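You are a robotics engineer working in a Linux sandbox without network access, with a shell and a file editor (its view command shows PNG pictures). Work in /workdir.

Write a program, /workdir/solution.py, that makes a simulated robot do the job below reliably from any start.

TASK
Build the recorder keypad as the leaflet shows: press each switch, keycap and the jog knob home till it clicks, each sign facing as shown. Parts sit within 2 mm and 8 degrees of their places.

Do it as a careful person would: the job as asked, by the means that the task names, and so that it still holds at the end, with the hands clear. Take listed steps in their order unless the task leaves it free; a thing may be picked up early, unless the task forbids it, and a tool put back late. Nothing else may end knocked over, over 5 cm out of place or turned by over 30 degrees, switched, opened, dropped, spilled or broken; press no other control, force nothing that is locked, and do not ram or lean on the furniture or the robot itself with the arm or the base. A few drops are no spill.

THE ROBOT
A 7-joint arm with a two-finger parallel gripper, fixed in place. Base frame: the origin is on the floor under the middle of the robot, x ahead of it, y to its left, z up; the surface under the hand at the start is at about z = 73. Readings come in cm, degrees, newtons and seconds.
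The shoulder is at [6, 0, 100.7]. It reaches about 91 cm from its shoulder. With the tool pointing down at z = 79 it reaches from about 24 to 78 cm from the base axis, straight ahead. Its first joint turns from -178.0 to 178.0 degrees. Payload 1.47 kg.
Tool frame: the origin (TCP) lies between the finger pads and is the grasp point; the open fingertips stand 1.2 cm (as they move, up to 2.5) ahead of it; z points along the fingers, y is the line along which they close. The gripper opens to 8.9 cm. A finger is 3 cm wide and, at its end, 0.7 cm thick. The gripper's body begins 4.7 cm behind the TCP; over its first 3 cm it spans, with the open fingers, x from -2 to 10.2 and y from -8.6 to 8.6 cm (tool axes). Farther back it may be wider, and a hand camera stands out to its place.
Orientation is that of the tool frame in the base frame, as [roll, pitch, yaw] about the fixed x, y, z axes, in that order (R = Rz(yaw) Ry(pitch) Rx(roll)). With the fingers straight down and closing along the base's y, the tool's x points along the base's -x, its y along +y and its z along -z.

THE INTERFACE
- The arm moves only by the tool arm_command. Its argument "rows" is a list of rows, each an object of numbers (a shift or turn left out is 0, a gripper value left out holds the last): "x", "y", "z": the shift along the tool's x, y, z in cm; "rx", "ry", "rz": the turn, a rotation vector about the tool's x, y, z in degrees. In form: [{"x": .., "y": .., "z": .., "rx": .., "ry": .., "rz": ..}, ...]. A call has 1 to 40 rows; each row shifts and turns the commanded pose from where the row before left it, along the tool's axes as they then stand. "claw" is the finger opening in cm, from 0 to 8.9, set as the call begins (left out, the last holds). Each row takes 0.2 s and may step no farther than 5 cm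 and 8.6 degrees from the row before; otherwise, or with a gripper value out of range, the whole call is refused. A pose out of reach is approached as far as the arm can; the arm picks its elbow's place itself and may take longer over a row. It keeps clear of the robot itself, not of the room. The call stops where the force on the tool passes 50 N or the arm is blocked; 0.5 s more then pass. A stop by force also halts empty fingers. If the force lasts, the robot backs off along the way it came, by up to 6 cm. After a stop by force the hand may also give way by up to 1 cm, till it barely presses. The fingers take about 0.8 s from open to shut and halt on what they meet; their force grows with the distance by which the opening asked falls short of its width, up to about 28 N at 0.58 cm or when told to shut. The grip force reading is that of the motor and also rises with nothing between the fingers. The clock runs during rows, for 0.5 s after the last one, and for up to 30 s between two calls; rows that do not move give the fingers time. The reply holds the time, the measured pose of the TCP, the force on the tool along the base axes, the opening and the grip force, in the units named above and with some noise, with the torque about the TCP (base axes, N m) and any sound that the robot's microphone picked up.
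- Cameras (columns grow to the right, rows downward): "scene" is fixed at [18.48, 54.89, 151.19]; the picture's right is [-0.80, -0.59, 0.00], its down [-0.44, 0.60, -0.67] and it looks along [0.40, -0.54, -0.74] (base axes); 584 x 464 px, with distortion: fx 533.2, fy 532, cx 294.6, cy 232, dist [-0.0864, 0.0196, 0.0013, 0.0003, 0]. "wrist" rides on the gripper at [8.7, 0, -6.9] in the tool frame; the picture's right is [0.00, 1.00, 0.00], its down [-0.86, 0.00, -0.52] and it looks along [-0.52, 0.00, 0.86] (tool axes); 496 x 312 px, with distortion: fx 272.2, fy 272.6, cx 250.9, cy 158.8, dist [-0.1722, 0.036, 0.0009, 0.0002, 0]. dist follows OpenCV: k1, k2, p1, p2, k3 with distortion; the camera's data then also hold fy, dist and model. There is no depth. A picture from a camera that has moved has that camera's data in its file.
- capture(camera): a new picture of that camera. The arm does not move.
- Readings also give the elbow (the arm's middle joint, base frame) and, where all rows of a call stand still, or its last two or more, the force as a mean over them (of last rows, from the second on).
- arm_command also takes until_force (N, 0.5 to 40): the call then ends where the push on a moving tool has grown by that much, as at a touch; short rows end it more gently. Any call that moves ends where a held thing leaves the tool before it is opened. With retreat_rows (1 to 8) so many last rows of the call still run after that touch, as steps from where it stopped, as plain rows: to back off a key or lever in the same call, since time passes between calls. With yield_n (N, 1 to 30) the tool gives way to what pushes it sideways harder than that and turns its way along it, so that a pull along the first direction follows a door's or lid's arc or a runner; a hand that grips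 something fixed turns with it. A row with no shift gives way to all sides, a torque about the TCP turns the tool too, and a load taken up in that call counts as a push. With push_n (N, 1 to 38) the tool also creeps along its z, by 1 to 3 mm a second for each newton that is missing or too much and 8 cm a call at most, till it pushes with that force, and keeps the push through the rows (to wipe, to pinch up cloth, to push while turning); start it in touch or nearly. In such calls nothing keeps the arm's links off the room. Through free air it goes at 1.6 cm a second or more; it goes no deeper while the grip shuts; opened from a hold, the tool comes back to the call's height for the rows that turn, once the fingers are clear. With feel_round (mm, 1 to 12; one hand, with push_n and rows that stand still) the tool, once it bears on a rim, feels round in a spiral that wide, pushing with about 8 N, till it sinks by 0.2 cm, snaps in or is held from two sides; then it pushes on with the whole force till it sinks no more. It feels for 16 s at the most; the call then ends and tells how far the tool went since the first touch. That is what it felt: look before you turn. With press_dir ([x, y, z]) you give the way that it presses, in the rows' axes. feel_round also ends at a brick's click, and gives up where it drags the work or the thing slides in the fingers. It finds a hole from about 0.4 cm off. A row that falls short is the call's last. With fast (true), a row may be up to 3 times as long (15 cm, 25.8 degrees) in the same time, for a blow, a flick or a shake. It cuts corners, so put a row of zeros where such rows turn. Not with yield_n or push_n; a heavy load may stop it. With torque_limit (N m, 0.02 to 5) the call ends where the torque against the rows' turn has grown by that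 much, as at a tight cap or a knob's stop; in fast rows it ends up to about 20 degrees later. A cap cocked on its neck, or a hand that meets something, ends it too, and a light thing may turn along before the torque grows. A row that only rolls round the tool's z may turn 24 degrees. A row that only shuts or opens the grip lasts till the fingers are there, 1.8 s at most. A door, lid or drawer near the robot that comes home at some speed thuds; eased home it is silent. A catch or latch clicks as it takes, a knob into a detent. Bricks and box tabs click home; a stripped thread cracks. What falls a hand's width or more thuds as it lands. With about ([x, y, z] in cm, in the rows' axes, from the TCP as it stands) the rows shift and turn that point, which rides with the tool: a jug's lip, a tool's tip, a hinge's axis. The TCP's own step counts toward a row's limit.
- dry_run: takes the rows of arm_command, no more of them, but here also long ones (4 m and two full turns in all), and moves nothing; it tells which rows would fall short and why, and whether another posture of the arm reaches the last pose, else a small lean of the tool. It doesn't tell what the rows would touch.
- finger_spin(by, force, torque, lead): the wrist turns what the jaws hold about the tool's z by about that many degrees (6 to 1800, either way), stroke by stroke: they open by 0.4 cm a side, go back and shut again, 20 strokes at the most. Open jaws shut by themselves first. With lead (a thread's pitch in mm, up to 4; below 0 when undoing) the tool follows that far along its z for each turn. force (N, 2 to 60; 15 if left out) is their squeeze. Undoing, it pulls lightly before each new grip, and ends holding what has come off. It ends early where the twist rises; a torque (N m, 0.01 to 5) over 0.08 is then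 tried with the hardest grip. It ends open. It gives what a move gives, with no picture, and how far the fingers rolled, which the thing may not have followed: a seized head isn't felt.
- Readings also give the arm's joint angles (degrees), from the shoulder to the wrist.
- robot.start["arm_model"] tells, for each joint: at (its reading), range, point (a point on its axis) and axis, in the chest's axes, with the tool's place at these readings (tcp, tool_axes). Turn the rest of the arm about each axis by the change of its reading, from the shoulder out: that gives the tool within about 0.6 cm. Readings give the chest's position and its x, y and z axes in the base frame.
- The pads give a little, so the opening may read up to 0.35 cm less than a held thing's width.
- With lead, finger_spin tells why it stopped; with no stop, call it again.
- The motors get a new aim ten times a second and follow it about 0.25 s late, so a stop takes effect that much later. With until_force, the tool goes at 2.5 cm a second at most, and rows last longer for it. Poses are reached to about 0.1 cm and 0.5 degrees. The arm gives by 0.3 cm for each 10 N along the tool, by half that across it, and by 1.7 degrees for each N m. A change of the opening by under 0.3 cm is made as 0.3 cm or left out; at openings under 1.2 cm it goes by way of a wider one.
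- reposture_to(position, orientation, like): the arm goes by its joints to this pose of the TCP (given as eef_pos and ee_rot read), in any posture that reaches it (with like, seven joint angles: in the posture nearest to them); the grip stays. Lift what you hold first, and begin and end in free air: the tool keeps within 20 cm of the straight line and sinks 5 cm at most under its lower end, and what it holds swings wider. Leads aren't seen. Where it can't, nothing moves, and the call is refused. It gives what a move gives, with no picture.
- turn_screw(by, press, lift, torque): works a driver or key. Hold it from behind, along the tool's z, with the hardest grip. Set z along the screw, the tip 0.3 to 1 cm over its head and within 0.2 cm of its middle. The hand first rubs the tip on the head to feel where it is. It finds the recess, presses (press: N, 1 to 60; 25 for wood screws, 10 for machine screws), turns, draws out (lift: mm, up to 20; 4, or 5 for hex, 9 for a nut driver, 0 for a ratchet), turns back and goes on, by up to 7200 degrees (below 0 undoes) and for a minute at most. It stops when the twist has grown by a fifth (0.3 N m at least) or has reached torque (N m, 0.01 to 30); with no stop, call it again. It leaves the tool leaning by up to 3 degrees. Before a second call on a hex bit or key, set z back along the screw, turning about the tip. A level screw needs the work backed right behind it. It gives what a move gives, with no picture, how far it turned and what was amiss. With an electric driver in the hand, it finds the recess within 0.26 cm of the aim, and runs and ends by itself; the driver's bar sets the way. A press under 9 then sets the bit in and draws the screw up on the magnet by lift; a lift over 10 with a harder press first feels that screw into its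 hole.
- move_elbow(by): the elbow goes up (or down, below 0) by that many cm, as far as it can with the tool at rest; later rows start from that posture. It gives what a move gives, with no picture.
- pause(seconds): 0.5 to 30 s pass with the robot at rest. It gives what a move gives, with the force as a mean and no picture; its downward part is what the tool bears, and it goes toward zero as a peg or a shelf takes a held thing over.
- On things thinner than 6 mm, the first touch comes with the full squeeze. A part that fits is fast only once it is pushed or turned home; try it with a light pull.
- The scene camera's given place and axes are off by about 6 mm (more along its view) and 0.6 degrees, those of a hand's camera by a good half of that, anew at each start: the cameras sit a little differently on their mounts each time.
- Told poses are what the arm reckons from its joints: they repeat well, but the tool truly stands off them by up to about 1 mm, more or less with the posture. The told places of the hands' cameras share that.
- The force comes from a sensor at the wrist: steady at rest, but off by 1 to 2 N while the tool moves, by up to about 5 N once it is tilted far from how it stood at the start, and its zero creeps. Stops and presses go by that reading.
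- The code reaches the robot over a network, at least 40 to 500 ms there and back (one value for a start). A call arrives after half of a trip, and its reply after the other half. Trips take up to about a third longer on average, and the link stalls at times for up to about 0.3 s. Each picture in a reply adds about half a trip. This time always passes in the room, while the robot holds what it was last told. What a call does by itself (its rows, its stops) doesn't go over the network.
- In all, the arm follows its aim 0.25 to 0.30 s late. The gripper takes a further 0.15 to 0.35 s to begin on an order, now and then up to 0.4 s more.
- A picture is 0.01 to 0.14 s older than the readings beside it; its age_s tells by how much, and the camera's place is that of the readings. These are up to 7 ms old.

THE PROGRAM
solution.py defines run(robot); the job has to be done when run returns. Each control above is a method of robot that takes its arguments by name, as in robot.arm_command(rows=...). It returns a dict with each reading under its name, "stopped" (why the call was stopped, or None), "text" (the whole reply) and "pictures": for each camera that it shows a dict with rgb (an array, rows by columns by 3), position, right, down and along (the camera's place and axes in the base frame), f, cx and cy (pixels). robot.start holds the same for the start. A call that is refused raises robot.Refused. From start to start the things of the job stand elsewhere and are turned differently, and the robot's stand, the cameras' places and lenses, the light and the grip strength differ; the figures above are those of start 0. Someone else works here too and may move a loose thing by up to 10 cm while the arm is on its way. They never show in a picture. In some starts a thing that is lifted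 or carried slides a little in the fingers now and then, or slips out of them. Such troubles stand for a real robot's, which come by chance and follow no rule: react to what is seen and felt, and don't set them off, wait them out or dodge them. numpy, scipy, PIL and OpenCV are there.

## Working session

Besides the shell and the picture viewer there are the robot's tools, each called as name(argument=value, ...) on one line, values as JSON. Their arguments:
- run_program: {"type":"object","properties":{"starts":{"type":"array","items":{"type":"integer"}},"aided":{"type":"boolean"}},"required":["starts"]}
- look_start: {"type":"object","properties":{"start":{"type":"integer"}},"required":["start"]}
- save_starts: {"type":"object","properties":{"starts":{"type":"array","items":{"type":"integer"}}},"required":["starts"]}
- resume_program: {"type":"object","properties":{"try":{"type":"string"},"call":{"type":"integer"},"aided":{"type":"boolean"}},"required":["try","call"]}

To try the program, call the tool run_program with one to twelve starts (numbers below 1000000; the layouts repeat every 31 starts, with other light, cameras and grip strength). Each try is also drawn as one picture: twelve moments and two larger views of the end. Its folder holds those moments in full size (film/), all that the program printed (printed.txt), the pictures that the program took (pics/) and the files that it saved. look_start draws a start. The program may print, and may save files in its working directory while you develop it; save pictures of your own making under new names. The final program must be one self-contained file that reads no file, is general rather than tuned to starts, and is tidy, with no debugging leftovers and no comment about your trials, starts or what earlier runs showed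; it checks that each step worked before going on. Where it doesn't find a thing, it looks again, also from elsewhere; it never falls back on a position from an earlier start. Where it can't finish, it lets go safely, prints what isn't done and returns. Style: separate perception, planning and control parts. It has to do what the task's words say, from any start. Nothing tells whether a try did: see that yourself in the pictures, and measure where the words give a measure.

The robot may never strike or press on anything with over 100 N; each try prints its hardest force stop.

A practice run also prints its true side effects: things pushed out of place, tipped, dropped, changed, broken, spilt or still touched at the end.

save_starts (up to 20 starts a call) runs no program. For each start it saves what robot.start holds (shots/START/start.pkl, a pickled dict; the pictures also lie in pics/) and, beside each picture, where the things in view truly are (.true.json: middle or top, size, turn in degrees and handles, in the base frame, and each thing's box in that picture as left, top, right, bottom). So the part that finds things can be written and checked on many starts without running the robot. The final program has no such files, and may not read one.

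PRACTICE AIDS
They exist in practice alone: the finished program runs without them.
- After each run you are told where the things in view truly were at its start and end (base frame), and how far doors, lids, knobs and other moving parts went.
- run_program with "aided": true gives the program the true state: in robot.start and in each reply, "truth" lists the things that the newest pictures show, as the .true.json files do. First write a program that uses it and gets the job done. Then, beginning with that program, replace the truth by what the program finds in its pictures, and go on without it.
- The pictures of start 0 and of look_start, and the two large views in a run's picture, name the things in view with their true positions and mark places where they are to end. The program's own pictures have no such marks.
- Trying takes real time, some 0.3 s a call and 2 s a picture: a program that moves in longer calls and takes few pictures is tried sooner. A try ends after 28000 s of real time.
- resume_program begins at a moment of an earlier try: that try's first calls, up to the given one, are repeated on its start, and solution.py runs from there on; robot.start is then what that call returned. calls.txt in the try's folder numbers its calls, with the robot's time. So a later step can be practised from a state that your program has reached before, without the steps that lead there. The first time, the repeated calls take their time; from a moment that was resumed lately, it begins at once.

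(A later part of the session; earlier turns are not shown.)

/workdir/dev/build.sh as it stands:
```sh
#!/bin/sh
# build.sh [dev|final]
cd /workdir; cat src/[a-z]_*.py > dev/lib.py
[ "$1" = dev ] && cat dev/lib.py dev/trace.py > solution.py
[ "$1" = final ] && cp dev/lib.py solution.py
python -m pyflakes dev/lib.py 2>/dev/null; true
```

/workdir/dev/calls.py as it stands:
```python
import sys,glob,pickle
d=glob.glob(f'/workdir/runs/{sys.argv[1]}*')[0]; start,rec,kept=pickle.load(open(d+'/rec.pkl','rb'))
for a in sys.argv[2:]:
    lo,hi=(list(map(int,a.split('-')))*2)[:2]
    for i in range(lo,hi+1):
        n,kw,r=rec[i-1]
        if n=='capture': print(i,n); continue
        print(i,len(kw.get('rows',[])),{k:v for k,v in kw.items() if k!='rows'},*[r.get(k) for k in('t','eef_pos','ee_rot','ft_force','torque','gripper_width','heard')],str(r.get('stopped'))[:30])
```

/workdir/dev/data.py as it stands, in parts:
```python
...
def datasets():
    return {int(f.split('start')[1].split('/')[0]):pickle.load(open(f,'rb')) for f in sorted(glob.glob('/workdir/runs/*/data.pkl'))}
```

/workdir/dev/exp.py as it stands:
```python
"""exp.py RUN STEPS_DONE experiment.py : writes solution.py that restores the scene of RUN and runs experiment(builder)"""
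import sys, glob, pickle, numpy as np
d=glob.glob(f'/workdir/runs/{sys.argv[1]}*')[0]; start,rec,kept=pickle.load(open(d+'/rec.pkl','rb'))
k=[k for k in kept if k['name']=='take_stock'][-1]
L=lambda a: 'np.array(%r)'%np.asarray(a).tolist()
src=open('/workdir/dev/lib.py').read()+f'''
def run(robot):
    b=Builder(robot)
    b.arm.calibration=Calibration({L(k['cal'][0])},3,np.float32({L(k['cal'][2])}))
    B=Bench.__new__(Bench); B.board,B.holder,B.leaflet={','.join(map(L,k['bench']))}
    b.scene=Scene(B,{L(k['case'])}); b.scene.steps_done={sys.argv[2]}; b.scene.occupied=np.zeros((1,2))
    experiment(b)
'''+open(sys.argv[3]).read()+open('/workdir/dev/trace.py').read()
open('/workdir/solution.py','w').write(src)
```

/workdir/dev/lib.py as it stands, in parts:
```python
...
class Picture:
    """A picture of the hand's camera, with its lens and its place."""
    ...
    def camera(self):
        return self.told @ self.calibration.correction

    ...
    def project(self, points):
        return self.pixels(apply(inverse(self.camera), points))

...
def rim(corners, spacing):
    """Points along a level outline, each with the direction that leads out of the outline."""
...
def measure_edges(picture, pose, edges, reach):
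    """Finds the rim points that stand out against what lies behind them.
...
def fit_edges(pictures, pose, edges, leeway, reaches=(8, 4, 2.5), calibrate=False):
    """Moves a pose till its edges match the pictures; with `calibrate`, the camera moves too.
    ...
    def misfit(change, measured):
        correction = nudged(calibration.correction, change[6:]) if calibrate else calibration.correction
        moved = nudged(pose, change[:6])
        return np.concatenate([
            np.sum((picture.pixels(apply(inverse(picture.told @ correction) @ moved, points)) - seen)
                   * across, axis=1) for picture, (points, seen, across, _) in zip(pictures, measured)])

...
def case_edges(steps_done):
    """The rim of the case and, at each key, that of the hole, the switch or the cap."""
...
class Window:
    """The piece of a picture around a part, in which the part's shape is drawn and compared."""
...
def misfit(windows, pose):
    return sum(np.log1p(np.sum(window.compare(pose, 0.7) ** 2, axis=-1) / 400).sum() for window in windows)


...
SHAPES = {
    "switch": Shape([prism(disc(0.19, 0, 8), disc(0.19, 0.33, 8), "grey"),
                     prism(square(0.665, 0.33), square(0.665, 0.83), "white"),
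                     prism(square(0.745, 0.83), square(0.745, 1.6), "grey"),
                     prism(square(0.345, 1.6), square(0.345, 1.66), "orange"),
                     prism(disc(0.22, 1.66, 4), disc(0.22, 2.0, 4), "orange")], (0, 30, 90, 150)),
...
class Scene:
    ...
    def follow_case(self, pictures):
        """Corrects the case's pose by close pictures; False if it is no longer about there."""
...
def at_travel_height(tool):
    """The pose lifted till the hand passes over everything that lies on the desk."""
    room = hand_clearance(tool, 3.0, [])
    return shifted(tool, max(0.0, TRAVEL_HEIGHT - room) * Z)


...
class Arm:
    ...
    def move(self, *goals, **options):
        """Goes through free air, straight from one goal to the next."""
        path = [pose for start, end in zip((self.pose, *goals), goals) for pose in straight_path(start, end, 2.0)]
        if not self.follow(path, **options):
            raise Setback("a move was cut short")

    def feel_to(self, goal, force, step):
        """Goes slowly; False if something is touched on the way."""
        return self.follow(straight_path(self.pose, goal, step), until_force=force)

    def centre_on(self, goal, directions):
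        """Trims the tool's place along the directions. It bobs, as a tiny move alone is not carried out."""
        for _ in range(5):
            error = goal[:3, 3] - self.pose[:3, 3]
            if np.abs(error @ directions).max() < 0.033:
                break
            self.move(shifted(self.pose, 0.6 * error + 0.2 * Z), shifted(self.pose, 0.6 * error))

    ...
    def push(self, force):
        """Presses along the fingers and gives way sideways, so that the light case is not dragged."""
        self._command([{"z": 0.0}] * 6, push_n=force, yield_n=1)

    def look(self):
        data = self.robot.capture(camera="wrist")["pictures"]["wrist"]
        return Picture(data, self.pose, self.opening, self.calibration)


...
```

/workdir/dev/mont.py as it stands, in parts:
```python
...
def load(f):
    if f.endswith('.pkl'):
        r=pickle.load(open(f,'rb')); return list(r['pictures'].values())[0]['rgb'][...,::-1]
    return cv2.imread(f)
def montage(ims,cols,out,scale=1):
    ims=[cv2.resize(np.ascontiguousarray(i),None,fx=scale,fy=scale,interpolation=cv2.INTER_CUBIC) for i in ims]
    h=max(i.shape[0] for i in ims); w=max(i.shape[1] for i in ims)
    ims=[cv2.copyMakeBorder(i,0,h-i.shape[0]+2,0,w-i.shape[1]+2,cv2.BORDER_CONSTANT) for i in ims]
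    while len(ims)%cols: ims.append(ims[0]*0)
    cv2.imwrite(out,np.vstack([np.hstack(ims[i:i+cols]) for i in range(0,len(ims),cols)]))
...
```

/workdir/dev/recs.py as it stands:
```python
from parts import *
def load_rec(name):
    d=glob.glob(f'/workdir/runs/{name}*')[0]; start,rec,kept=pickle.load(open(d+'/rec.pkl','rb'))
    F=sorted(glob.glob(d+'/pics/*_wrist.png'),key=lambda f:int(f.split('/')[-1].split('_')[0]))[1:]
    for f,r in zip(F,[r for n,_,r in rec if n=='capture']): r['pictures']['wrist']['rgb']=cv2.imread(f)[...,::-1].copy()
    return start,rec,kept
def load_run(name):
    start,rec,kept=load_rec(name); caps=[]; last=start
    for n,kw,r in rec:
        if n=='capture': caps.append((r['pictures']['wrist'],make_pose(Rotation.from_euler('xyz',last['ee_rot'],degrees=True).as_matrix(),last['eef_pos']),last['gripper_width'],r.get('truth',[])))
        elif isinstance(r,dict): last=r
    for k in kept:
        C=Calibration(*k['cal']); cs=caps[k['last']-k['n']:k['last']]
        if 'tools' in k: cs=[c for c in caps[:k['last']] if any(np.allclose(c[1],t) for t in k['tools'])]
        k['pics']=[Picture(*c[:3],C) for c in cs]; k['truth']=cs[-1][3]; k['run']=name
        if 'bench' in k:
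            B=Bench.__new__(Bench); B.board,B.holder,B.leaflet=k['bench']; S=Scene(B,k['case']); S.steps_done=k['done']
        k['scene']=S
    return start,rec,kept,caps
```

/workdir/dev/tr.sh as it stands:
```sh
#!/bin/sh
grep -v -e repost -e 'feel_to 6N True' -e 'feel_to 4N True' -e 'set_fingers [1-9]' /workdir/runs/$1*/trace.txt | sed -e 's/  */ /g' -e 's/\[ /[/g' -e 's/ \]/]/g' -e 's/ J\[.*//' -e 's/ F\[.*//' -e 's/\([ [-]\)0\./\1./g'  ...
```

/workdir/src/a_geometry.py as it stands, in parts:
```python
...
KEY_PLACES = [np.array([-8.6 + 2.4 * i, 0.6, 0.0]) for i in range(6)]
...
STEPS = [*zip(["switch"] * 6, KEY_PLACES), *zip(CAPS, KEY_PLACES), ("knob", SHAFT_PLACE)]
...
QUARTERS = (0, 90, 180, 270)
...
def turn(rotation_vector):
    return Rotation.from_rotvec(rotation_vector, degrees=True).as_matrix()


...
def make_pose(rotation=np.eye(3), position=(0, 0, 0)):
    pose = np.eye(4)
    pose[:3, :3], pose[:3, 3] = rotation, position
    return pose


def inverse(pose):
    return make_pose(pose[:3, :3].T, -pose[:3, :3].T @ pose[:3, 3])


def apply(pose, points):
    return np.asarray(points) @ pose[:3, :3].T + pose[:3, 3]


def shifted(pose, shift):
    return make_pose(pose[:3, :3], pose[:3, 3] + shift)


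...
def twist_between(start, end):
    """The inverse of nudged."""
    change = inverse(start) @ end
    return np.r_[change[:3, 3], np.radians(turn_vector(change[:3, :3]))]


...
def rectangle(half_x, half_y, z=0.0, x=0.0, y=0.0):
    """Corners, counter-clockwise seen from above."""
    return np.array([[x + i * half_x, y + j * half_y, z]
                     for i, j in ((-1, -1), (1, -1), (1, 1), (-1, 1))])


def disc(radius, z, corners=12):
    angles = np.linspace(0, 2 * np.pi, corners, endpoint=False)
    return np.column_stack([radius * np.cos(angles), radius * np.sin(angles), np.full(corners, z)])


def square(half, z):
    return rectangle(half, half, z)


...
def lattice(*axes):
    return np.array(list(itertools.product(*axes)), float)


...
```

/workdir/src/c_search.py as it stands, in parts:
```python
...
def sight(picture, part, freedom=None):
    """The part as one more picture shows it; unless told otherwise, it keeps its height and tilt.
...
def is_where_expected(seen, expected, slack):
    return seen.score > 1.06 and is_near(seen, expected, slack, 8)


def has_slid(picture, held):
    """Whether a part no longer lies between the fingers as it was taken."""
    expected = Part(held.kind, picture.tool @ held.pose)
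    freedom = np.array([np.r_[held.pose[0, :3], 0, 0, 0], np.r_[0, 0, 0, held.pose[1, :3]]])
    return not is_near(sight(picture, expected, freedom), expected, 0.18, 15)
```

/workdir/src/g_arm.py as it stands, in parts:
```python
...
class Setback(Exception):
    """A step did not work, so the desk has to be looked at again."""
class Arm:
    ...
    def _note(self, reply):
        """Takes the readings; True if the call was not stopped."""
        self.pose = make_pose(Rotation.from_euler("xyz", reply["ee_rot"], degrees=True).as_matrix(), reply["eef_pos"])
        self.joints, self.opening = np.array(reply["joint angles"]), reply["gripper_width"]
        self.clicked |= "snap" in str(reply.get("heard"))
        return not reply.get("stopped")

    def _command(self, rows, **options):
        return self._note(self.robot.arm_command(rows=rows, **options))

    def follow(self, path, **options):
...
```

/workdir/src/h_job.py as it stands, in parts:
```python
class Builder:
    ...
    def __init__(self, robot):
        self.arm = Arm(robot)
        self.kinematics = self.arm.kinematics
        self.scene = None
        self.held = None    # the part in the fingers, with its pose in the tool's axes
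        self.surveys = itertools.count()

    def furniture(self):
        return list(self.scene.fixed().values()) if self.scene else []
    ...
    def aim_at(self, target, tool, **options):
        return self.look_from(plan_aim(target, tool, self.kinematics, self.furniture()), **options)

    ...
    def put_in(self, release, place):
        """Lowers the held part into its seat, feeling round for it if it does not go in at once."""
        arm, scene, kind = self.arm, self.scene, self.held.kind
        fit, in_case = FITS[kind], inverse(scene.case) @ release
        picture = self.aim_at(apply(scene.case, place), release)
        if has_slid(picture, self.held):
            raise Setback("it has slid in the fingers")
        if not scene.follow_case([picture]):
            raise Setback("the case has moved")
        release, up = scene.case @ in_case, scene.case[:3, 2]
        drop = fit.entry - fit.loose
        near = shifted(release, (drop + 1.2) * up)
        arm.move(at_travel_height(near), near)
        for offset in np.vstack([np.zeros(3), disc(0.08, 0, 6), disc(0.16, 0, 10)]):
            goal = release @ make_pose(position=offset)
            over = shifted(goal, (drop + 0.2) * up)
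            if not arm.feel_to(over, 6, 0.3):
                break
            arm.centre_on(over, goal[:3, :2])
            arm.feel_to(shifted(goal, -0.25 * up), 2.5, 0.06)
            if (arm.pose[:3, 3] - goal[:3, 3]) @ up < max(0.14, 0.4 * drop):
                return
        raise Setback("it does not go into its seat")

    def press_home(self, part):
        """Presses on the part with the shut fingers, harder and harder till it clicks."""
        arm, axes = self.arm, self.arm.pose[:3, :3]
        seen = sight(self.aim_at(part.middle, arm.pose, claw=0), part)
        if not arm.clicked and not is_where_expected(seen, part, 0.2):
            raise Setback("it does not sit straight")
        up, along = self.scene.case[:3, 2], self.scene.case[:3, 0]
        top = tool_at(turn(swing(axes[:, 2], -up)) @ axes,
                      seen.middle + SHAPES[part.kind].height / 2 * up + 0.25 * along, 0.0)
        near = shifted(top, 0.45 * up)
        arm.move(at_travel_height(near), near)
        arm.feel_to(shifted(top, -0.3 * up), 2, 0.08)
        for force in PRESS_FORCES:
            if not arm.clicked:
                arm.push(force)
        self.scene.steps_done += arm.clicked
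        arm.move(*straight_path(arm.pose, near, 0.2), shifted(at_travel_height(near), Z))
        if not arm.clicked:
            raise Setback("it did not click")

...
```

```bash
cd /workdir
python - <<'E'
p='/workdir/src/h_job.py'; s=open(p).read()
s=s.replace('''        self.surveys = itertools.count()
''','''        self.surveys = itertools.count()
        self.aim_error = np.zeros(3)    # where the seats were felt to be, from where they were seen (tool axes)
''')
s=s.replace('''        for offset in np.vstack([np.zeros(3), disc(0.08, 0, 6), disc(0.16, 0, 10)]):
            goal = release @ make_pose(position=offset)
''','''        offsets, misses = list(np.vstack([np.zeros(3), disc(0.08, 0, 8), disc(0.16, 0, 10), disc(0.24, 0, 12)])), []
        while len(misses) < 20:
            offset = offsets.pop(next_probe(offsets, misses))
            goal = release @ make_pose(position=self.aim_error + offset)
''')
s=s.replace('''            if (arm.pose[:3, 3] - goal[:3, 3]) @ up < max(0.14, 0.4 * drop):
                return
''','''            short = (arm.pose[:3, 3] - goal[:3, 3]) @ up
            if short < max(0.14, 0.45 * drop):
                self.aim_error = np.clip(self.aim_error + offset * (0.5, 1, 0), -0.16, 0.16)
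                return
            misses.append((offset, short))
''')
s=s.replace('''        seen = sight(self.aim_at(part.middle, arm.pose, claw=0), part)
        if not arm.clicked and not is_where_expected(seen, part, 0.2):
            raise Setback("it does not sit straight")
''','''        picture = self.aim_at(part.middle, arm.pose, claw=0)
        seen = sight(picture, part)
        if not arm.clicked and not is_where_expected(seen, part, 0.25):
            raise Setback("it does not sit straight")
        if not arm.clicked and not faces_right(picture, seen):
            raise Setback("its sign faces the wrong way")
''')
open(p,'w').write(s)
p='/workdir/src/c_search.py'; s=open(p).read()
s=s.replace('''def has_slid(''','''def faces_right(picture, part):
    """False if the part's sign would clearly match the picture better when turned."""
    windows = [Window(picture, SHAPES[part.kind], part.pose)]
    as_is, *turned = (misfit(windows, part.pose @ make_pose(turn(yaw * Z))) for yaw in QUARTERS)
    return as_is < 1.3 * min(turned) + 20


def has_slid(''')
open(p,'w').write(s)
p='/workdir/src/f_grasp.py'; s=open(p).read()
s+='''def next_probe(offsets, misses):
    """Which offset to try next for a seat: one near the middle, and toward the misses that sank deepest."""
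    cost = np.linalg.norm(offsets, axis=1)
    level = np.mean([short for _, short in misses] or 0)
    for place, short in misses:
        cost += (0.04 + short - level) * np.exp(-np.sum((offsets - place) ** 2, axis=1) / 0.1 ** 2)
    return cost.argmin()


'''
open(p,'w').write(s)
p='/workdir/src/g_arm.py'; s=open(p).read()
s=s.replace('''        return self._note(self.robot.arm_command(rows=rows, **options))
''','''        try:
            reply = self.robot.arm_command(rows=rows, **options)
        except self.robot.Refused as refusal:
            raise Setback(f"a move was refused ({refusal})") from refusal
        ran_through = self._note(reply)
        if "left the tool" in str(reply.get("stopped")):
            raise Setback("it slipped out of the fingers")
        return ran_through
''')
open(p,'w').write(s)
E
sh dev/build.sh dev; cat > tmp/v28.py <<'E'
import sys; sys.path[:0]=['/workdir/dev']
from recs import *
start,rec,kept,caps=load_run(sys.argv[1]); ims=[]
for k in kept:
    if k['name']=='sight' and not k['hand'] and k['kind'] in ('white','blue','green','yellow'):
        P=k['pics'][0]; W=[Window(P,SHAPES[k['kind']],k['out'])]
        print(k['kind'],k['out'][2,3].round(1),[round(float(misfit(W,k['out']@make_pose(turn(y*Z))))) for y in QUARTERS])
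# probe simulation
rng=np.random.default_rng(0); N=[]
for t in range(500):
    h=np.r_[rng.normal(0,.07,2),0]; offsets, misses = list(np.vstack([np.zeros(3), disc(0.08, 0, 8), disc(0.16, 0, 10), disc(0.24, 0, 12)])), []
    while len(misses)<20:
        o=offsets.pop(next_probe(offsets,misses)); e=np.abs(o+rng.normal(0,.02,3)-h)[:2].max()
        if e<.05: break
        misses.append((o,min(.38,.2+1.5*(e-.05))+rng.normal(0,.03)))
    N.append(len(misses))
print(np.bincount(N))
E
python tmp/v28.py 021
```

```text
white 73.0 [606, 857, 781, 827]
white 73.1 [722, 976, 923, 1004]
white 77.0 [1603, 2022, 1900, 1989]
blue 73.0 [535, 1016, 813, 1030]
blue 77.0 [1250, 1951, 1721, 1975]
green 73.8 [256, 513, 593, 512]
green 77.0 [931, 1268, 1366, 1249]
yellow 73.8 [694, 865, 694, 865]
yellow 76.9 [1045, 1355, 1045, 1355]
[115  57  51  60  58  44  40  23  14   5   2   1   1   1   0   0   0   0   0   0  28]
```

```bash
cd /workdir; python - <<'E'
p='/workdir/src/f_grasp.py'; s=open(p).read()
s=s[:s.index("def next_probe")]+'''def likeliest_seat(misses):
    """Where a seat most likely is, given the places (x, y, height) at which a part stood on its bevel or rim."""
    places, misses = lattice(*[np.linspace(-0.3, 0.3, 31)] * 2), np.array(misses)
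    off = np.abs(places[:, None] - misses[:, :2]).max(axis=-1)
    far = np.sum(places ** 2, axis=1) / 0.14 ** 2
    tried = 3 * np.sum(np.exp(-(off / 0.065) ** 4), axis=1)
    uneven = len(misses) * np.var(misses[:, 2] - np.minimum(off, 0.16), axis=1) / 0.065 ** 2
    return np.r_[places[np.argmin(far + tried + uneven)], 0]


'''
open(p,'w').write(s)
p='/workdir/src/h_job.py'; s=open(p).read()
a=s.index("        release, up = scene.case @ in_case"); b=s.index('        raise Setback("it does not go into its seat")')
s=s[:a]+'''        release, up = scene.case @ in_case @ make_pose(position=self.aim_error), scene.case[:3, 2]
        drop, offset, misses = fit.entry - fit.loose, np.zeros(3), []
        near = shifted(release, (drop + 1.2) * up)
        arm.move(at_travel_height(near), near)
        while len(misses) < 16:
            goal = release @ make_pose(position=offset)
            over = shifted(goal, (drop + 0.2) * up)
            if not arm.feel_to(over, 6, 0.3):
                break
            arm.centre_on(over, goal[:3, :2])
            arm.feel_to(shifted(goal, -0.25 * up), 2.5, 0.06)
            reached = twist_between(release, arm.pose)[:3] * (1, 1, -1)
            if reached[2] < max(0.14, 0.45 * drop):
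                self.aim_error = np.clip(self.aim_error + offset * (0.5, 0.8, 0), -0.16, 0.16)
                return
            misses.append(reached)
            offset = likeliest_seat(misses)
'''+s[b:]
open(p,'w').write(s)
p='/workdir/src/c_search.py'; s=open(p).read()
s=s.replace("as_is < 1.3 * min(turned) + 20","as_is < 1.08 * min(turned) + 20")
open(p,'w').write(s)
E
sh dev/build.sh dev; cat > tmp/v29.py <<'E'
import sys; sys.path[:0]=['/workdir/dev']
from recs import *
rng=np.random.default_rng(0); N=[]
for t in range(1000):
    h=np.r_[rng.normal(0,.07,2),0]; misses=[]; o=np.zeros(3)
    while len(misses)<16:
        o=o+rng.normal(0,.025,3); e=np.abs(o-h)[:2].max()
        if e<.05: break
        misses.append((*o[:2],min(.38,.2+1.5*(e-.05))+rng.normal(0,.03))); o=likeliest_seat(misses)
    N.append(len(misses))
print(np.bincount(N))
E
python tmp/v29.py; grep -h '2.5N' runs/021*/trace.txt | sed -n '1,26p' | sed 's/  */ /g' | cut -d' ' -f7-
```

```text
[238 164 160 176 112  62  30  20  22   6   4   4   0   0   1   0   1]
e[ 0.02 0.01 -0.45] F[0.2, -0.2, 0.1] 
e[-0. 0. -0.45] F[0.1, -0.6, 0.3] 
e[ 0.01 -0.03 -0.51] F[-0.1, -0.3, 0.7] 
e[-0. 0. -0.52] F[0.0, -0.4, 0.5] 
e[ 0.03 -0.03 -0.43] F[-0.3, -0.4, 0.4] 
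e[ 0.03 0. -0.16] F[0.4, -0.2, 0.5] 
e[ 0.02 -0.01 -0.66] F[-0.3, 0.3, 0.7] 
e[ 0.01 -0.01 -0.63] F[0.2, -0.3, 0.1] 
e[-0.01 -0.03 -0.68] F[-0.1, -0.4, 0.2] 
e[-0.04 -0. -0.72] F[-0.6, -0.4, 0.8] 
e[-0.01 -0.02 -0.73] F[0.2, -0.4, 0.7] 
e[-0.02 -0.04 -0.72] F[0.2, -0.4, 0.6] 
e[ 0.04 0.03 -0.37] F[0.2, -0.5, 0.6] 
e[ 0.02 0.02 -0.59] F[0.1, -0.3, 0.3] 
e[-0. 0.01 -0.58] F[0.0, -0.3, 0.4] 
e[ 0.02 -0.02 -0.64] F[-0.1, -0.3, 0.4] 
e[-0. -0. -0.71] F[-0.2, -0.4, 0.9] 
e[ 0.07 -0.06 -0.55] F[-0.2, 0.0, 0.7] 
e[ 0.06 0.02 -0.31] F[-0.2, 0.6, 1.2] 
e[-0. -0.03 -0.56] F[0.1, -0.1, 0.5] 
e[-0.04 -0.03 -0.55] F[-0.3, -0.6, 0.5] 
e[-0. -0. -0.71] F[0.3, -0.4, 1.1] 
e[-0.01 0.02 -0.67] F[-0.1, -0.5, 1.0] 
e[ 0.03 0.02 -0.6 ] F[-0.3, -0.5, 0.4] 
e[ 0.03 -0. -0.34] F[0.0, 0.0, 1.2] 
e[ 0.04 -0.02 -0.61] F[0.2, 0.0, 0.6] 
```

```bash
cd /workdir; python - <<'E'
p='/workdir/src/h_job.py'; s=open(p).read()
s=s.replace('''        near = shifted(release, (drop + 1.2) * up)
''','''        near, deep_enough = shifted(release, (drop + 1.2) * up), max(0.14, 0.45 * drop)
''')
s=s.replace("if reached[2] < max(0.14, 0.45 * drop):","if reached[2] < deep_enough:")
s=s.replace('''            offset = likeliest_seat(misses)
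''','''            deep_enough = max(deep_enough, min(reached[2] - 0.78 * drop, 0.35))
            deepest = min(misses, key=lambda miss: miss[2])
            offset = deepest * (1, 1, 0) if deepest[2] < deep_enough and len(misses) % 2 else likeliest_seat(misses)
''')
open(p,'w').write(s)
E
sh dev/build.sh dev
```

```text
(no output)
```

run_program(starts=[84], aided=true)

```text
start 84: the program ran to its end; ended at 742 s after 452 calls; force stops 0; side effects: none; picture: runs/022_start84/film.png
truly, at the start (base frame, cm): keypad case middle [47.8, -1.8, 75.2], turned -4.0 degrees; key switch middle [73.5, 33.2, 74.0], turned -112.0 degrees; key switch middle [66.5, 26.1, 74.8], turned 63.0 degrees; key switch middle [74.7, 3.3, 74.0], turned 126.0 degrees; key switch middle [76.1, -8.0, 73.9], turned 149.0 degrees; key switch middle [74.8, 17.4, 74.0], turned -41.0 degrees; key switch middle [66.6, -3.0, 74.8], turned 162.0 degrees; white keycap middle [74.5, 11.1, 73.5], turned -118.0 degrees; blue keycap middle [56.0, 35.6, 74.3], turned 178.0 degrees; black keycap middle [62.0, 35.8, 74.3], turned -82.0 degrees; green keycap middle [51.3, -15.0, 74.3], turned 68.0 degrees; yellow keycap middle [74.0, 21.8, 73.5], turned 137.0 degrees; red keycap middle [67.8, -9.9, 74.3], turned -149.0 degrees; jog knob middle [46.3, 36.6, 74.2], turned 86.0 degrees; blue work board middle [60.0, 12.3, 73.4], turned -90.0 degrees; switch holder middle [68.5, 12.3, 74.4], turned -90.0 degrees
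truly, at the end (base frame, cm): keypad case middle [47.8, -1.8, 75.2], turned -4.0 degrees; key switch middle [42.6, 9.6, 74.0], turned -120.0 degrees; key switch middle [66.5, 26.1, 74.8], turned 63.0 degrees; key switch middle [39.2, -0.6, 75.5], turned -4.0 degrees; key switch middle [76.1, -8.0, 73.9], turned 149.0 degrees; key switch middle [53.0, 9.7, 74.8], turned -73.0 degrees; key switch middle [41.6, -0.8, 75.7], turned 86.0 degrees; white keycap middle [74.5, 11.1, 73.5], turned -118.0 degrees; blue keycap middle [56.0, 35.6, 74.3], turned 178.0 degrees; black keycap middle [62.0, 35.8, 74.3], turned -82.0 degrees; green keycap middle [51.3, -15.0, 74.3], turned 68.0 degrees; yellow keycap middle [74.0, 21.8, 73.5], turned 137.0 degrees; red keycap middle [67.7, -9.9, 74.3], turned -149.0 degrees; jog knob middle [46.2, 36.6, 74.2], turned 85.0 degrees; blue work board middle [60.0, 12.3, 73.4], turned -90.0 degrees; switch holder middle [68.5, 12.3, 74.4], turned -90.0 degrees
switch 2: it does not go into its seat; looking again
switch 2: the fingers did not get a proper hold; looking again
switch 2: it does not sit straight; looking again
Not done: switch 2, switch 3, switch 4, switch 5, switch 6, white keycap, blue keycap, black keycap, green keycap, yellow keycap, red keycap, jog knob
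```

```bash
cd /workdir; sh dev/ts.sh 022
```

```text
 stock kno12.3 whi10.0 gre9.8 bla9.2 blu9.1 yel8.8 red8.3 swi6.2 swi5.8 swi5.1 swi4.7 swi4.4 swi3.4 5s
34 48s p16 swi1: C2(T0r s6.0)T0 fit(h127>-4 0>4 o2.46) S(.04,0,2.4) g1.6 H(.08,4,1.1) case.92 f2.5=-.72 f2.5=-.81 f2.5=-.8 f2.5=-.47 S(.13,1,1.1) f2=-.28 snap@14
83 136s p21 swi2: C2(T0r s6.3)T0 sta(h-22>-73 20>20 o2.46) S(.05,1,1.6) g1.56 f2=-.5
99 168s p24 swi2: C2(T0r s6.0)T0 fit(h17>-4 0>4 o2.46) S(.00,1,2.6) g1.56 H(.05,5,1.4) case.86 f2.5=-.73 f2.5=-.8 f2.5=-.7 f2.5=-.73 f2.5=-.72 f2.5=-.8 f2.5=-.84 f2.5=-.77 f2.5=-.83 f2.5=-.82 f2.5=-.76 f2.5=-.83 f2.5=-.68 f2.5=-.7 f2.5=-.77 f2.5=-.67 SETBACK it does not go into its seat f2=-.55 stock kno14.2 whi10.4 yel9.9 gre9.3 bla8.7 red8.6 blu8.1 swi4.5 swi4.1 swi4.0 swi3.7 swi3.4 6s
196 303s p36 swi2: C2(T0r s6.0)T0 fit(h-18>-4 0>4 o2.46) S(.01,1,2.5) g0.0 SETBACK the fingers did not get a proper hold stock kno28.4 yel9.7 gre9.4 red9.1 blu9.0 bla8.9 whi8.3 swi6.6 swi5.2 swi4.7 swi4.5 swi3.8 5s
227 357s p47 swi2: C3(T90r s6.6)T90 sta(h-53>-76 30>60 o2.46) S(.02,0,2.4) g1.56 f2=-.21
249 401s p51 swi2: C2(T0r s5.8)T0 fit(h16>-4 0>4 o2.46) S(.04,0,2.6) g1.6 H(.08,1,1.3) case.86 f2.5=-.78 f2.5=-.45 S(.02,13,1.2) SETBACK it does not sit straight stock kno24.8 whi10.6 gre9.7 bla9.1 blu9.1 yel8.9 red8.7 swi4.3 swi4.1 swi4.0 swi3.9 swi3.0 5s
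297 470s p64 swi2: C2(T0r s5.8)T0 sta(h139>97 0>0 o2.46) S(.02,0,2.1) g1.6 f2=-.52
313 508s p67 swi2: C2(T0r s5.5)T0 sta(h8>-76 0>0 o2.46) S(.02,0,2.5) g1.56 f2=-.43
333 544s p70 swi2: C2(T0r s5.9)T0 sta(h-76>-73 0>0 o2.46) S(.02,1,2.8) g1.56 f2=-.51
350 569s p73 swi2: C2(T0r s5.7)T0 sta(h18>94 0>0 o2.46) S(.01,1,2.8) g1.56 f2=-.49
367 599s p76 swi2: C2(T0r s6.3)T0 sta(h94>97 0>0 o2.46) S(.04,0,2.8) g1.56 f2=-.55
384 625s p79 swi2: C2(T0r s6.3)T0 sta(h7>-76 0>0 o2.46) S(.02,1,2.5) g1.56 f2=-.58
400 654s p82 swi2: C2(T0r s5.8)T0 sta(h14>97 0>0 o2.46) S(.03,1,2.5) g1.56 f2=-.5
418 685s p85 swi2: C2(T0r s6.1)T0 sta(h96>94 0>0 o2.46) S(.01,0,2.7) g1.56 f2=-.52
434 710s p88 swi2: C2(T0r s6.2)T0 sta(h-86>-73 0>0 o2.46) S(.03,1,2.8) g1.56 f2=-.54
```

```bash
cd /workdir; cat tmp/v21.py; grep -e 'fit_edges' runs/022*/trace.txt | sed 's/  */ /g' | cut -c1-120;  grep -e 'confirm' -e 'sight' runs/022*/trace.txt | sed 's/  */ /g' | cut -c1-140 | head -20; python tmp/v21.py 022 20 21 28 55 56
```

```text
import sys; sys.path[:0]=['/workdir/dev']
from recs import *
ims=[]
for k in load_run(sys.argv[1])[2]:
    if k['name']=='sight' and (len(sys.argv)<3 or str(k['last']) in sys.argv[2:]):
        w=Window(k['pics'][0],SHAPES[k['kind']],k['out'])
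        a=cv2.resize((w.rgb*(.6+.4*w.free[...,None])).astype(np.uint8),(192,192),interpolation=cv2.INTER_CUBIC)[...,::-1]
        ims+=[cv2.putText(a.copy(),str(k['last']),(2,12),0,.45,(0,255,255)),overlay(k['pics'][0],SHAPES[k['kind']],k['out'])[0]]
montage(ims,8,'tmp/m.png')
[22 28s p10] fit_edges 10 [47.89 -1.52 75.93] y-4.2 T3.6 d[-0.2 -0.04 -0.07] share 0.76 
[34 48s p16] fit_edges 9 [47.74 -1.62 75.91] y-4.3 T4.0 d[-0.15 -0.11 -0.01] share 0.86 
[34 48s p16] fit_edges 10 [47.79 -1.68 75.83] y-4.3 T4.0 d[ 0.05 -0.06 -0.1 ] share 0.85 
[34 48s p16] fit_edges 11 [47.8 -1.69 75.83] y-4.3 T3.9 d[-0. -0. -0.09] share 0.88 
[34 48s p16] fit_edges 12 [47.79 -1.69 75.86] y-4.4 T3.8 d[-0.01 -0. -0.07] share 0.88 
[34 48s p16] fit_edges 13 [47.78 -1.69 75.81] y-4.3 T3.8 d[-0.01 -0. -0.12] share 0.88 
[34 48s p16] fit_edges 14 [47.78 -1.69 75.78] y-4.3 T3.7 d[-0.01 -0.01 -0.15] share 0.90 
[34 48s p16] fit_edges 14 [47.78 -1.69 75.77] y-4.3 T3.7 d[ 0. 0. -0.] share 0.90 
[34 48s p16] fit_edges 10 [59.94 12.46 73.8 ] y-90.0 T0.0 d[ 0.14 -0.16 -0. ] share 0.65 
[34 48s p16] fit_edges 10 [68.44 12.46 75. ] y-89.9 T0.0 d[-0.16 -0.06 -0. ] share 1.00 
[34 48s p16] fit_edges 10 [78.09 12.3 73. ] y0.1 T0.0 d[-0.01 0. 0. ] share 1.00 
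[51 88s p20] fit_edges 1 [47.73 -1.63 75.65] y-3.7 T3.9 d[-0.06 0.05 -0.12] share 0.92 
[112 188s p28] fit_edges 1 [47.68 -1.72 75.64] y-4.1 T4.0 d[-0.05 -0.09 -0. ] share 0.86 
[196 303s p36] fit_edges 8 [47.62 -1.7 75.66] y-3.8 T3.5 d[-0.48 0.07 -0.34] share 0.84 
[227 357s p47] fit_edges 8 [47.76 -1.67 75.81] y-4.0 T3.8 d[-0.05 0.12 -0.19] share 0.86 
[261 421s p55] fit_edges 1 [47.63 -1.69 75.62] y-3.8 T4.0 d[-0.06 0.03 -0.02] share 0.86 
[297 470s p64] fit_edges 8 [47.64 -1.71 75.68] y-4.0 T3.5 d[-0.47 0.06 -0.32] share 0.84 
[38 61s p18] confirm 2 switch[74.69 3.45 74. ] y37 T0r s6.0 | err[-0.01 0.15 -0. ] y126 T0 [73.0, 75.0] 
[40 69s p19] sight d[-0.01 -0.04 -0. ] a0.5 s2.42 | err[-0.03 0.12 -0. ] y126 T0 [73.0, 75.0] 
[51 88s p20] sight HAND d[-0.08 -0. -0. ] a4.3 s1.13 | err[0.03 0.04 0.02] y-5 T4 [78.7, 80.9] 
[78 124s p21] sight d[-0.11 -0.06 -0.01] a0.9 s1.14 | err[0. 0.12 0.02] y-4 T3 [74.5, 76.6] 
[87 142s p23] confirm 2 switch[73.47 33.31 74.04] y158 T0r s6.3 | err[-0.03 0.11 0.04] y-112 T0 [73.0, 75.0] 
[89 148s p24] sight d[-0.04 -0.03 -0.01] a0.6 s1.61 | err[-0.05 0.16 0.04] y-112 T0 [73.0, 75.0] 
[103 172s p26] confirm 2 switch[52.82 10.06 74.84] y107 T0r s6.0 | err[0.02 0.16 0.04] y-163 T0 [73.8, 75.8] 
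[105 177s p27] sight d[ 0. 0. -0.] a1.0 s2.64 | err[0.03 0.16 0.04] y-163 T0 [73.8, 75.8] 
[112 188s p28] sight HAND d[-0.05 0. 0. ] a4.8 s1.42 | err[0.05 0.06 0.03] y176 T5 [78.7, 80.9] 
[202 320s p38] confirm 2 switch[66.57 -2.88 74.8 ] y72 T0r s6.0 | err[-0.03 0.12 -0. ] y162 T0 [73.8, 75.8] 
[204 324s p39] sight d[-0.01 0.01 -0. ] a0.7 s2.45 | err[-0.04 0.12 -0. ] y162 T0 [73.8, 75.8] 
[231 368s p49] confirm 2 switch[61.72 -4.7 74.58] y38 T90r s6.7 | err[ 0.02 0.1 -0.02] y127 T90 [73.8, 75.4] 
[233 371s p50] confirm 3 switch[61.72 -4.7 74.55] y107 T90r s6.6 | err[ 0.02 0.1 -0.05] y127 T90 [73.8, 75.4] 
[235 375s p51] sight d[-0.02 -0.01 0.01] a0.3 s2.41 | err[ 0.01 0.12 -0.05] y127 T90 [73.8, 75.4] 
[253 406s p53] confirm 2 switch[57.4 8.37 74.76] y-164 T0r s5.8 | err[ 0. 0.17 -0.04] y106 T0 [73.8, 75.8] 
[255 411s p54] sight d[-0.02 0.04 -0. ] a0.5 s2.65 | err[-0. 0.13 -0.04] y106 T0 [73.8, 75.8] 
[261 421s p55] sight HAND d[-0.08 -0. 0. ] a0.7 s1.32 | err[-0.03 0.06 -0.02] y85 T3 [78.9, 81.0] 
[278 445s p56] sight d[-0.02 -0. -0. ] a12.7 s1.20 | err[0.03 0.04 0.01] y86 T3 [74.7, 76.8] 
[301 482s p66] confirm 2 switch[74.77 17.52 74.01] y-41 T0r s5.8 | err[-0.03 0.12 0.01] y-41 T0 [73.0, 75.0] 
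[303 489s p67] sight d[-0. -0.02 -0. ] a0.4 s2.15 | err[-0.05 0.1 0.01] y-41 T0 [73.0, 75.0] 
```

View /workdir/tmp/m.png

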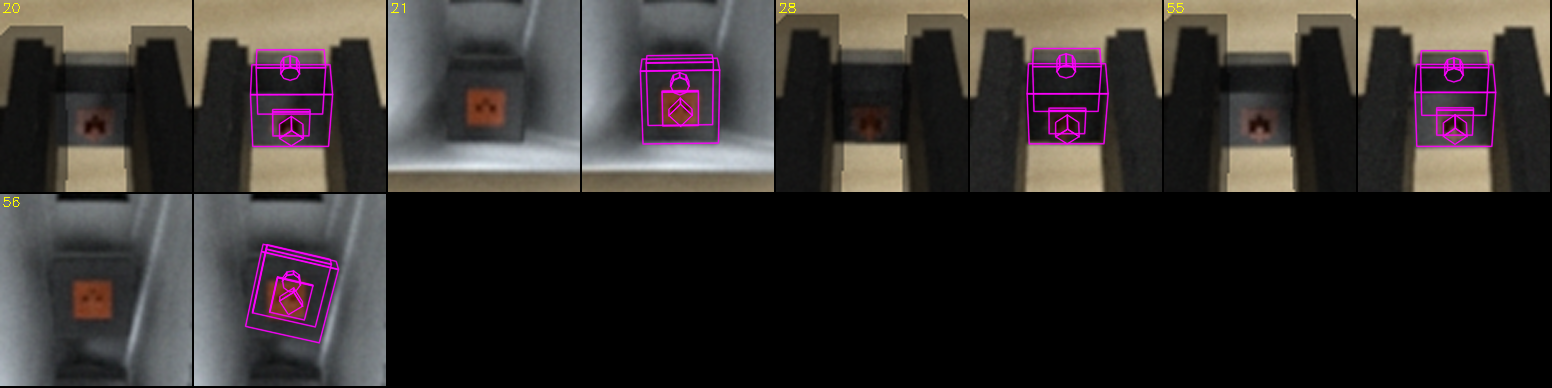

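```bash
cd /workdir; cat > tmp/v30.py <<'E'
import sys; sys.path[:0]=['/workdir/dev']
from recs import *
ims=[]; start,rec,kept,caps=load_run(sys.argv[1]); want=dict(a.split(':') for a in sys.argv[2:]); case=None
for k in kept:
    if k['name']=='sight' and k['hand'] and str(k['last']) in want:
        S=k['scene']; P=k['pics'][0]; S.steps_done=n=int(want[str(k['last'])]); S.case=S.case if case is None else case; S.follow_case([P]); case=S.case
        c=P.project(apply(S.case,STEPS[n][1])).round().astype(int); sc=3; o=np.array([c[0]-85,max(0,c[1]-120)])
        im=cv2.resize((1.3*P.rgb).clip(0,255).astype(np.uint8)[o[1]:o[1]+230,o[0]:o[0]+170],None,fx=sc,fy=sc,interpolation=cv2.INTER_CUBIC)[...,::-1].copy()
        E=case_edges(n); pts,seen,_,_=measure_edges(P,S.case,E,2.5)
        for Q,col in ((P.project(apply(S.case,E[:,:3])),(255,0,255)),(seen,(0,255,0))):
            for q in Q: cv2.circle(im,tuple((((q-o+.5)*sc-.5)*16).astype(int).tolist()),20,col,-1,cv2.LINE_AA,4)
        ims.append(im); print(apply(S.case,STEPS[n][1]),P.camera[:3,3])
montage(ims,3,'tmp/m.png')
E
python tmp/v30.py 022 20:0 28:1 55:1; python dev/calls.py 022 52-75 113-175 262-275| grep "2.5}" | cut -d' ' -f1,6-14
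```

```text
[39.21 -0.48 75.09] [43.38 -0.68 89.59]
[41.55 -0.68 75.23] [43.97 -0.64 89.69]
[41.5  -0.67 75.2 ] [43.98 -0.89 89.72]
57 [39.08, -0.5, 78.32] [-179.0, -4.0, -3.4] [0.7, -0.3, 0.7]
63 [38.96, -0.54, 78.41] [-179.3, -3.6, -3.9] [0.0, -0.2, 0.5]
68 [39.02, -0.37, 78.4] [-178.9, -4.0, -3.4] [-0.1, -0.1, 0.3]
72 [39.13, -0.56, 78.08] [-179.3, -3.6, -3.9] [0.6, -0.2, -0.1]
120 [41.67, -0.79, 78.51] [-178.9, -4.3, -4.3] [0.1, -0.3, 0.3]
122 [41.62, -0.8, 78.58] [-179.0, -3.4, -4.0] [0.8, -0.1, 1.0]
126 [41.78, -0.81, 78.49] [-179.1, -4.1, -4.0] [-0.6, -0.4, -0.5]
133 [41.77, -0.74, 78.52] [-179.1, -4.1, -4.0] [-0.2, -0.7, 0.1]
135 [41.69, -0.74, 78.5] [-179.0, -3.4, -4.0] [-0.3, -0.6, 0.3]
141 [41.63, -0.66, 78.58] [-179.1, -4.1, -4.5] [0.0, -0.7, 0.0]
145 [41.79, -0.93, 78.63] [-179.1, -4.1, -4.0] [-0.4, -0.2, 0.4]
149 [41.81, -0.66, 78.56] [-179.0, -3.4, -4.0] [-0.3, -0.7, 0.0]
156 [41.63, -0.97, 78.61] [-179.1, -4.0, -4.0] [-0.3, -0.5, 0.9]
158 [41.84, -0.75, 78.61] [-179.0, -4.0, -4.1] [-0.2, -0.6, 0.1]
162 [41.76, -0.71, 78.55] [-178.7, -3.7, -4.6] [-0.3, -0.7, 0.2]
165 [41.42, -0.78, 78.59] [-179.4, -3.7, -4.0] [-0.2, -0.2, 1.0]
167 [41.73, -0.81, 78.46] [-179.1, -4.1, -4.0] [-0.1, -0.4, -0.2]
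169 [41.66, -0.82, 78.48] [-178.7, -3.8, -4.1] [0.1, 0.2, -0.1]
171 [41.66, -0.89, 78.55] [-179.4, -3.7, -4.0] [-0.1, -0.3, 0.1]
173 [41.71, -0.83, 78.45] [-179.1, -4.1, -4.0] [-0.6, -0.3, -0.1]
267 [41.6, -0.8, 78.49] [-179.1, -3.7, -3.9] [0.0, -0.4, 0.1]
274 [41.76, -0.82, 78.17] [-178.8, -4.1, -3.9] [0.6, -0.3, 0.8]
```

View /workdir/tmp/m.png

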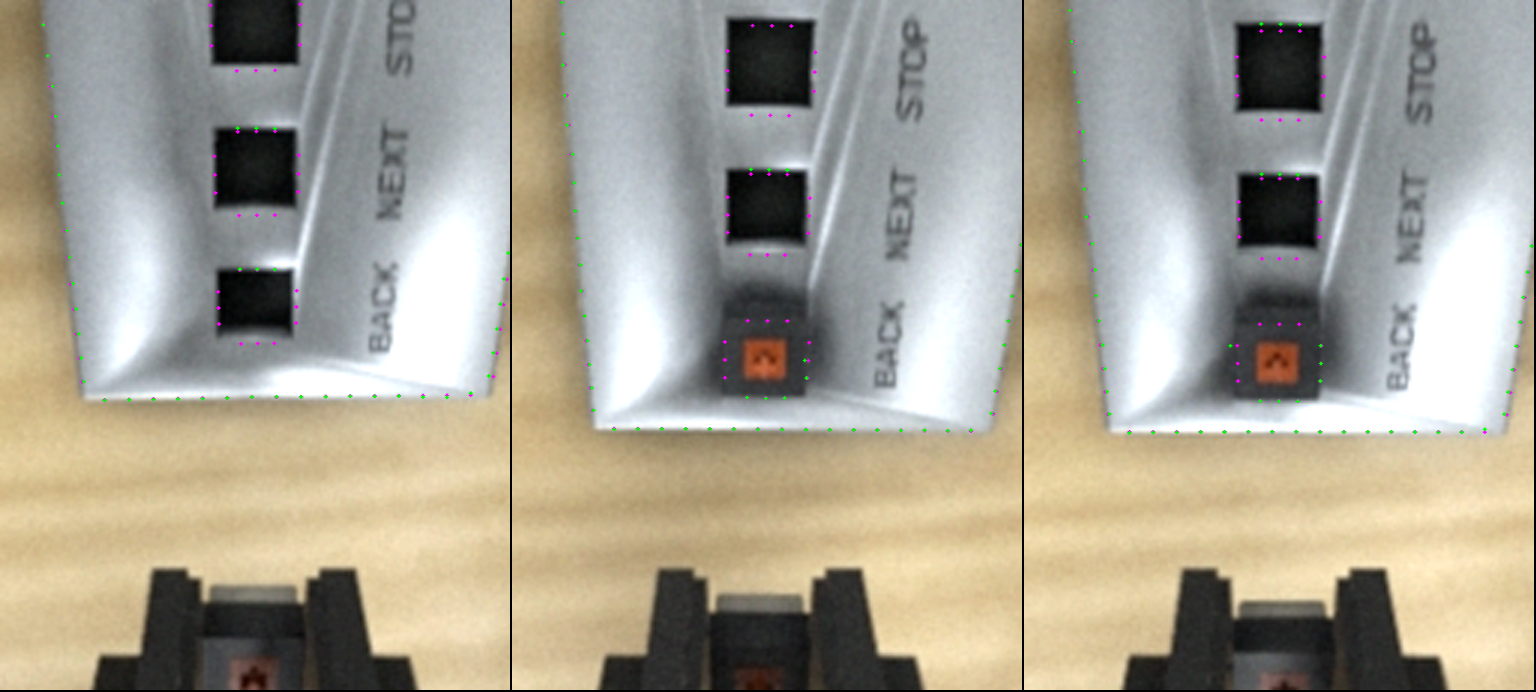

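```bash
cd /workdir; cat > tmp/e3.py <<'E'
def experiment(b):
    a=b.arm; S=b.scene
    R=Rotation.from_euler('xyz',[-179.2,-3.7,-4],degrees=True).as_matrix(); up=-R[:,2]
    rel=make_pose(R,[41.75,-.82,78.15])
    f=lambda: (twist_between(rel,a.pose)[:3]*(1,1,-1)).round(2).tolist()
    for o in ((-.1,0),(0,0),(.1,0),(0,.1),(0,-.1),(-.07,.07),(.07,-.07),(-.16,0),(.16,0),(0,.16),(0,-.16),(0,0)):
        goal=rel@make_pose(position=[*o,0]); over=shifted(goal,.62*up)
        a.feel_to(over,6,.3); a.centre_on(over,goal[:3,:2]); a.feel_to(shifted(goal,-.25*up),2.5,.06)
        out=[f()]
        for F in (5,8):
            if f()[2]>.1: a.push(F); out.append(f())
        print(o,*out)
    a.move(shifted(a.pose,6*Z)); a.look()
E
python dev/exp.py 022 1 tmp/e3.py
```

```text
(no output)
```

resume_program(try="022_start84", call=120)

```text
start 84: the program ran to its end; ended at 328 s after 81 calls; force stops 0; side effects: keypad switch0 is still touched; picture: runs/023_start84/film.png
truly, at the start (base frame, cm): keypad case middle [47.8, -1.8, 75.2], turned -4.0 degrees; key switch middle [73.5, 33.2, 74.0], turned -112.0 degrees; key switch middle [66.5, 26.1, 74.8], turned 63.0 degrees; key switch middle [74.7, 3.3, 74.0], turned 126.0 degrees; key switch middle [76.1, -8.0, 73.9], turned 149.0 degrees; key switch middle [74.8, 17.4, 74.0], turned -41.0 degrees; key switch middle [66.6, -3.0, 74.8], turned 162.0 degrees; white keycap middle [74.5, 11.1, 73.5], turned -118.0 degrees; blue keycap middle [56.0, 35.6, 74.3], turned 178.0 degrees; black keycap middle [62.0, 35.8, 74.3], turned -82.0 degrees; green keycap middle [51.3, -15.0, 74.3], turned 68.0 degrees; yellow keycap middle [74.0, 21.8, 73.5], turned 137.0 degrees; red keycap middle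 [67.8, -9.9, 74.3], turned -149.0 degrees; jog knob middle [46.3, 36.6, 74.2], turned 86.0 degrees; blue work board middle [60.0, 12.3, 73.4], turned -90.0 degrees; switch holder middle [68.5, 12.3, 74.4], turned -90.0 degrees
truly, at the end (base frame, cm): keypad case middle [47.6, -1.8, 75.2], turned -4.0 degrees; key switch middle [41.4, -0.8, 81.7], turned 176.0 degrees; key switch middle [66.4, 26.1, 74.8], turned 63.0 degrees; key switch middle [39.0, -0.6, 75.5], turned -4.0 degrees; key switch middle [76.1, -8.0, 73.9], turned 149.0 degrees; key switch middle [74.8, 17.4, 74.0], turned -41.0 degrees; key switch middle [66.5, -3.0, 74.8], turned 162.0 degrees; white keycap middle [74.5, 11.1, 73.5], turned -118.0 degrees; blue keycap middle [56.0, 35.6, 74.3], turned 178.0 degrees; black keycap middle [62.0, 35.8, 74.3], turned -82.0 degrees; green keycap middle [51.2, -15.0, 74.3], turned 68.0 degrees; yellow keycap middle [74.0, 21.8, 73.5], turned 137.0 degrees; red keycap middle [67.7, -9.9, 74.3], turned -149.0 degrees; jog knob middle [46.1, 36.6, 74.2], turned 85.0 degrees; blue work board middle [60.0, 12.3, 73.4], turned -90.0 degrees; switch holder middle [68.4, 12.3, 74.4], turned -90.0 degrees
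(-0.1, 0) [-0.13, -0.03, 0.47] [-0.13, -0.03, 0.47] [-0.13, -0.03, 0.47]
(0, 0) [0.02, -0.03, 0.1]
(0.1, 0) [0.15, -0.03, 0.45] [0.13, -0.04, 0.44] [0.06, -0.02, 0.07]
(0, 0.1) [0.02, 0.14, 0.36] [-0.07, 0.1, 0.09]
(0, -0.1) [-0.04, -0.06, 0.35] [-0.15, -0.06, 0.12] [-0.06, -0.08, 0.07]
(-0.07, 0.07) [-0.08, 0.03, 0.28] [-0.1, 0.07, 0.1]
(0.07, -0.07) [0.07, -0.11, 0.44] [0.07, -0.1, 0.43] [0.07, -0.12, 0.42]
(-0.16, 0) [-0.15, -0.01, 0.1]
(0.16, 0) [0.15, 0.02, 0.42] [0.13, -0.0, 0.41] [0.13, -0.0, 0.41]
(0, 0.16) [-0.02, 0.18, 0.46] [-0.02, 0.18, 0.46] [-0.02, 0.18, 0.45]
(0, -0.16) [0.01, -0.16, 0.44] [-0.12, -0.11, 0.2] [-0.13, -0.12, 0.07]
(0, 0) [-0.01, -0.03, 0.44] [-0.0, -0.03, 0.43] [-0.0, -0.03, 0.43]
```

```bash
cd /workdir
cat > tmp/v31.py <<'E'
import sys; sys.path[:0]=['/workdir/dev']
from recs import *
D=datasets(); S=pickle.load(open('tmp/scenes.pkl','rb'))
outer=rim(rectangle(10.45,3.98,-.06),.5); holes=np.vstack([rim(p+square(.71,0)[::-1],.4) for p in KEY_PLACES])
R={}
for k,d in D.items():
    Ps=[Picture(p['pic'],p['tool'],p['w'],S[k][0]) for p in d['pics']]
    Ps=[P for P in Ps if np.linalg.norm(P.camera[:3,3]-S[k][1][:3,3])<26]
    case,sh=fit_edges(Ps,S[k][1],np.vstack([outer,holes]),(1,1,1,.1,.1,.1),(4,2.5))
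    for P in Ps:
        eye=apply(inverse(case),P.camera[:3,3])
        for nm,E in (('outer',outer),('hole',holes)):
            for dn,dv in (('+x',X),('-x',-X),('+y',Y),('-y',-Y)):
                e=E[E[:,3:]@dv>.9].copy(); e[:,5]=-.2*(nm=='hole')
                pts,seen,ac,_=measure_edges(P,case,e,3)
                if not len(pts): continue
                px=P.project(apply(case,pts)); g=np.sum((P.project(apply(case,pts+.1*dv))-px)*ac,1)/.1
                r=np.sum((seen-px)*ac,1)/g; sl=(pts-eye)@dv/eye[2]
                R.setdefault((nm,dn),[]).append(np.c_[sl,r])
for k,v in sorted(R.items()):
    v=np.vstack(v); print(k,*[f'{a}:{np.median(v[m,1]):+.3f}({np.median(abs(v[m,1]-np.median(v[m,1]))):.2f})' for a,b in ((-.2,-.1),(-.1,0),(0,.15),(.15,.35),(.35,.6),(.6,1),(1,2)) if (m:=(v[:,0]>a)&(v[:,0]<b)).sum()>10])
E
python tmp/v31.py
```

```text
('hole', '+x') -0.2:+0.051(0.02) -0.1:+0.018(0.02) 0:-0.002(0.01) 0.15:-0.004(0.01) 0.35:-0.008(0.01) 0.6:+0.005(0.01) 1:+0.001(0.02)
('hole', '+y') -0.2:+0.051(0.03) -0.1:+0.018(0.01) 0:+0.002(0.01) 0.15:-0.036(0.01) 0.35:+0.002(0.01) 0.6:+0.010(0.00)
('hole', '-x') -0.2:+0.034(0.03) -0.1:+0.013(0.02) 0:+0.002(0.01) 0.15:-0.002(0.01) 0.35:+0.004(0.01) 0.6:+0.000(0.01) 1:-0.007(0.03)
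('hole', '-y') -0.2:+0.106(0.03) -0.1:+0.059(0.03) 0:+0.008(0.01) 0.15:+0.001(0.01) 0.35:-0.005(0.03) 0.6:+0.018(0.02) 1:-0.001(0.02)
('outer', '+x') 0:+0.005(0.02) 0.15:-0.008(0.01) 0.35:-0.001(0.02) 0.6:+0.002(0.02) 1:-0.013(0.03)
('outer', '+y') 0:+0.014(0.02) 0.15:-0.001(0.01) 0.35:-0.018(0.01) 0.6:-0.013(0.02) 1:+0.003(0.00)
('outer', '-x') 0:-0.004(0.01) 0.35:-0.013(0.02) 0.6:+0.003(0.01) 1:-0.027(0.03)
('outer', '-y') 0:-0.063(0.02) 0.15:-0.002(0.01) 0.35:-0.004(0.01) 0.6:+0.005(0.01) 1:+0.022(0.02)
```

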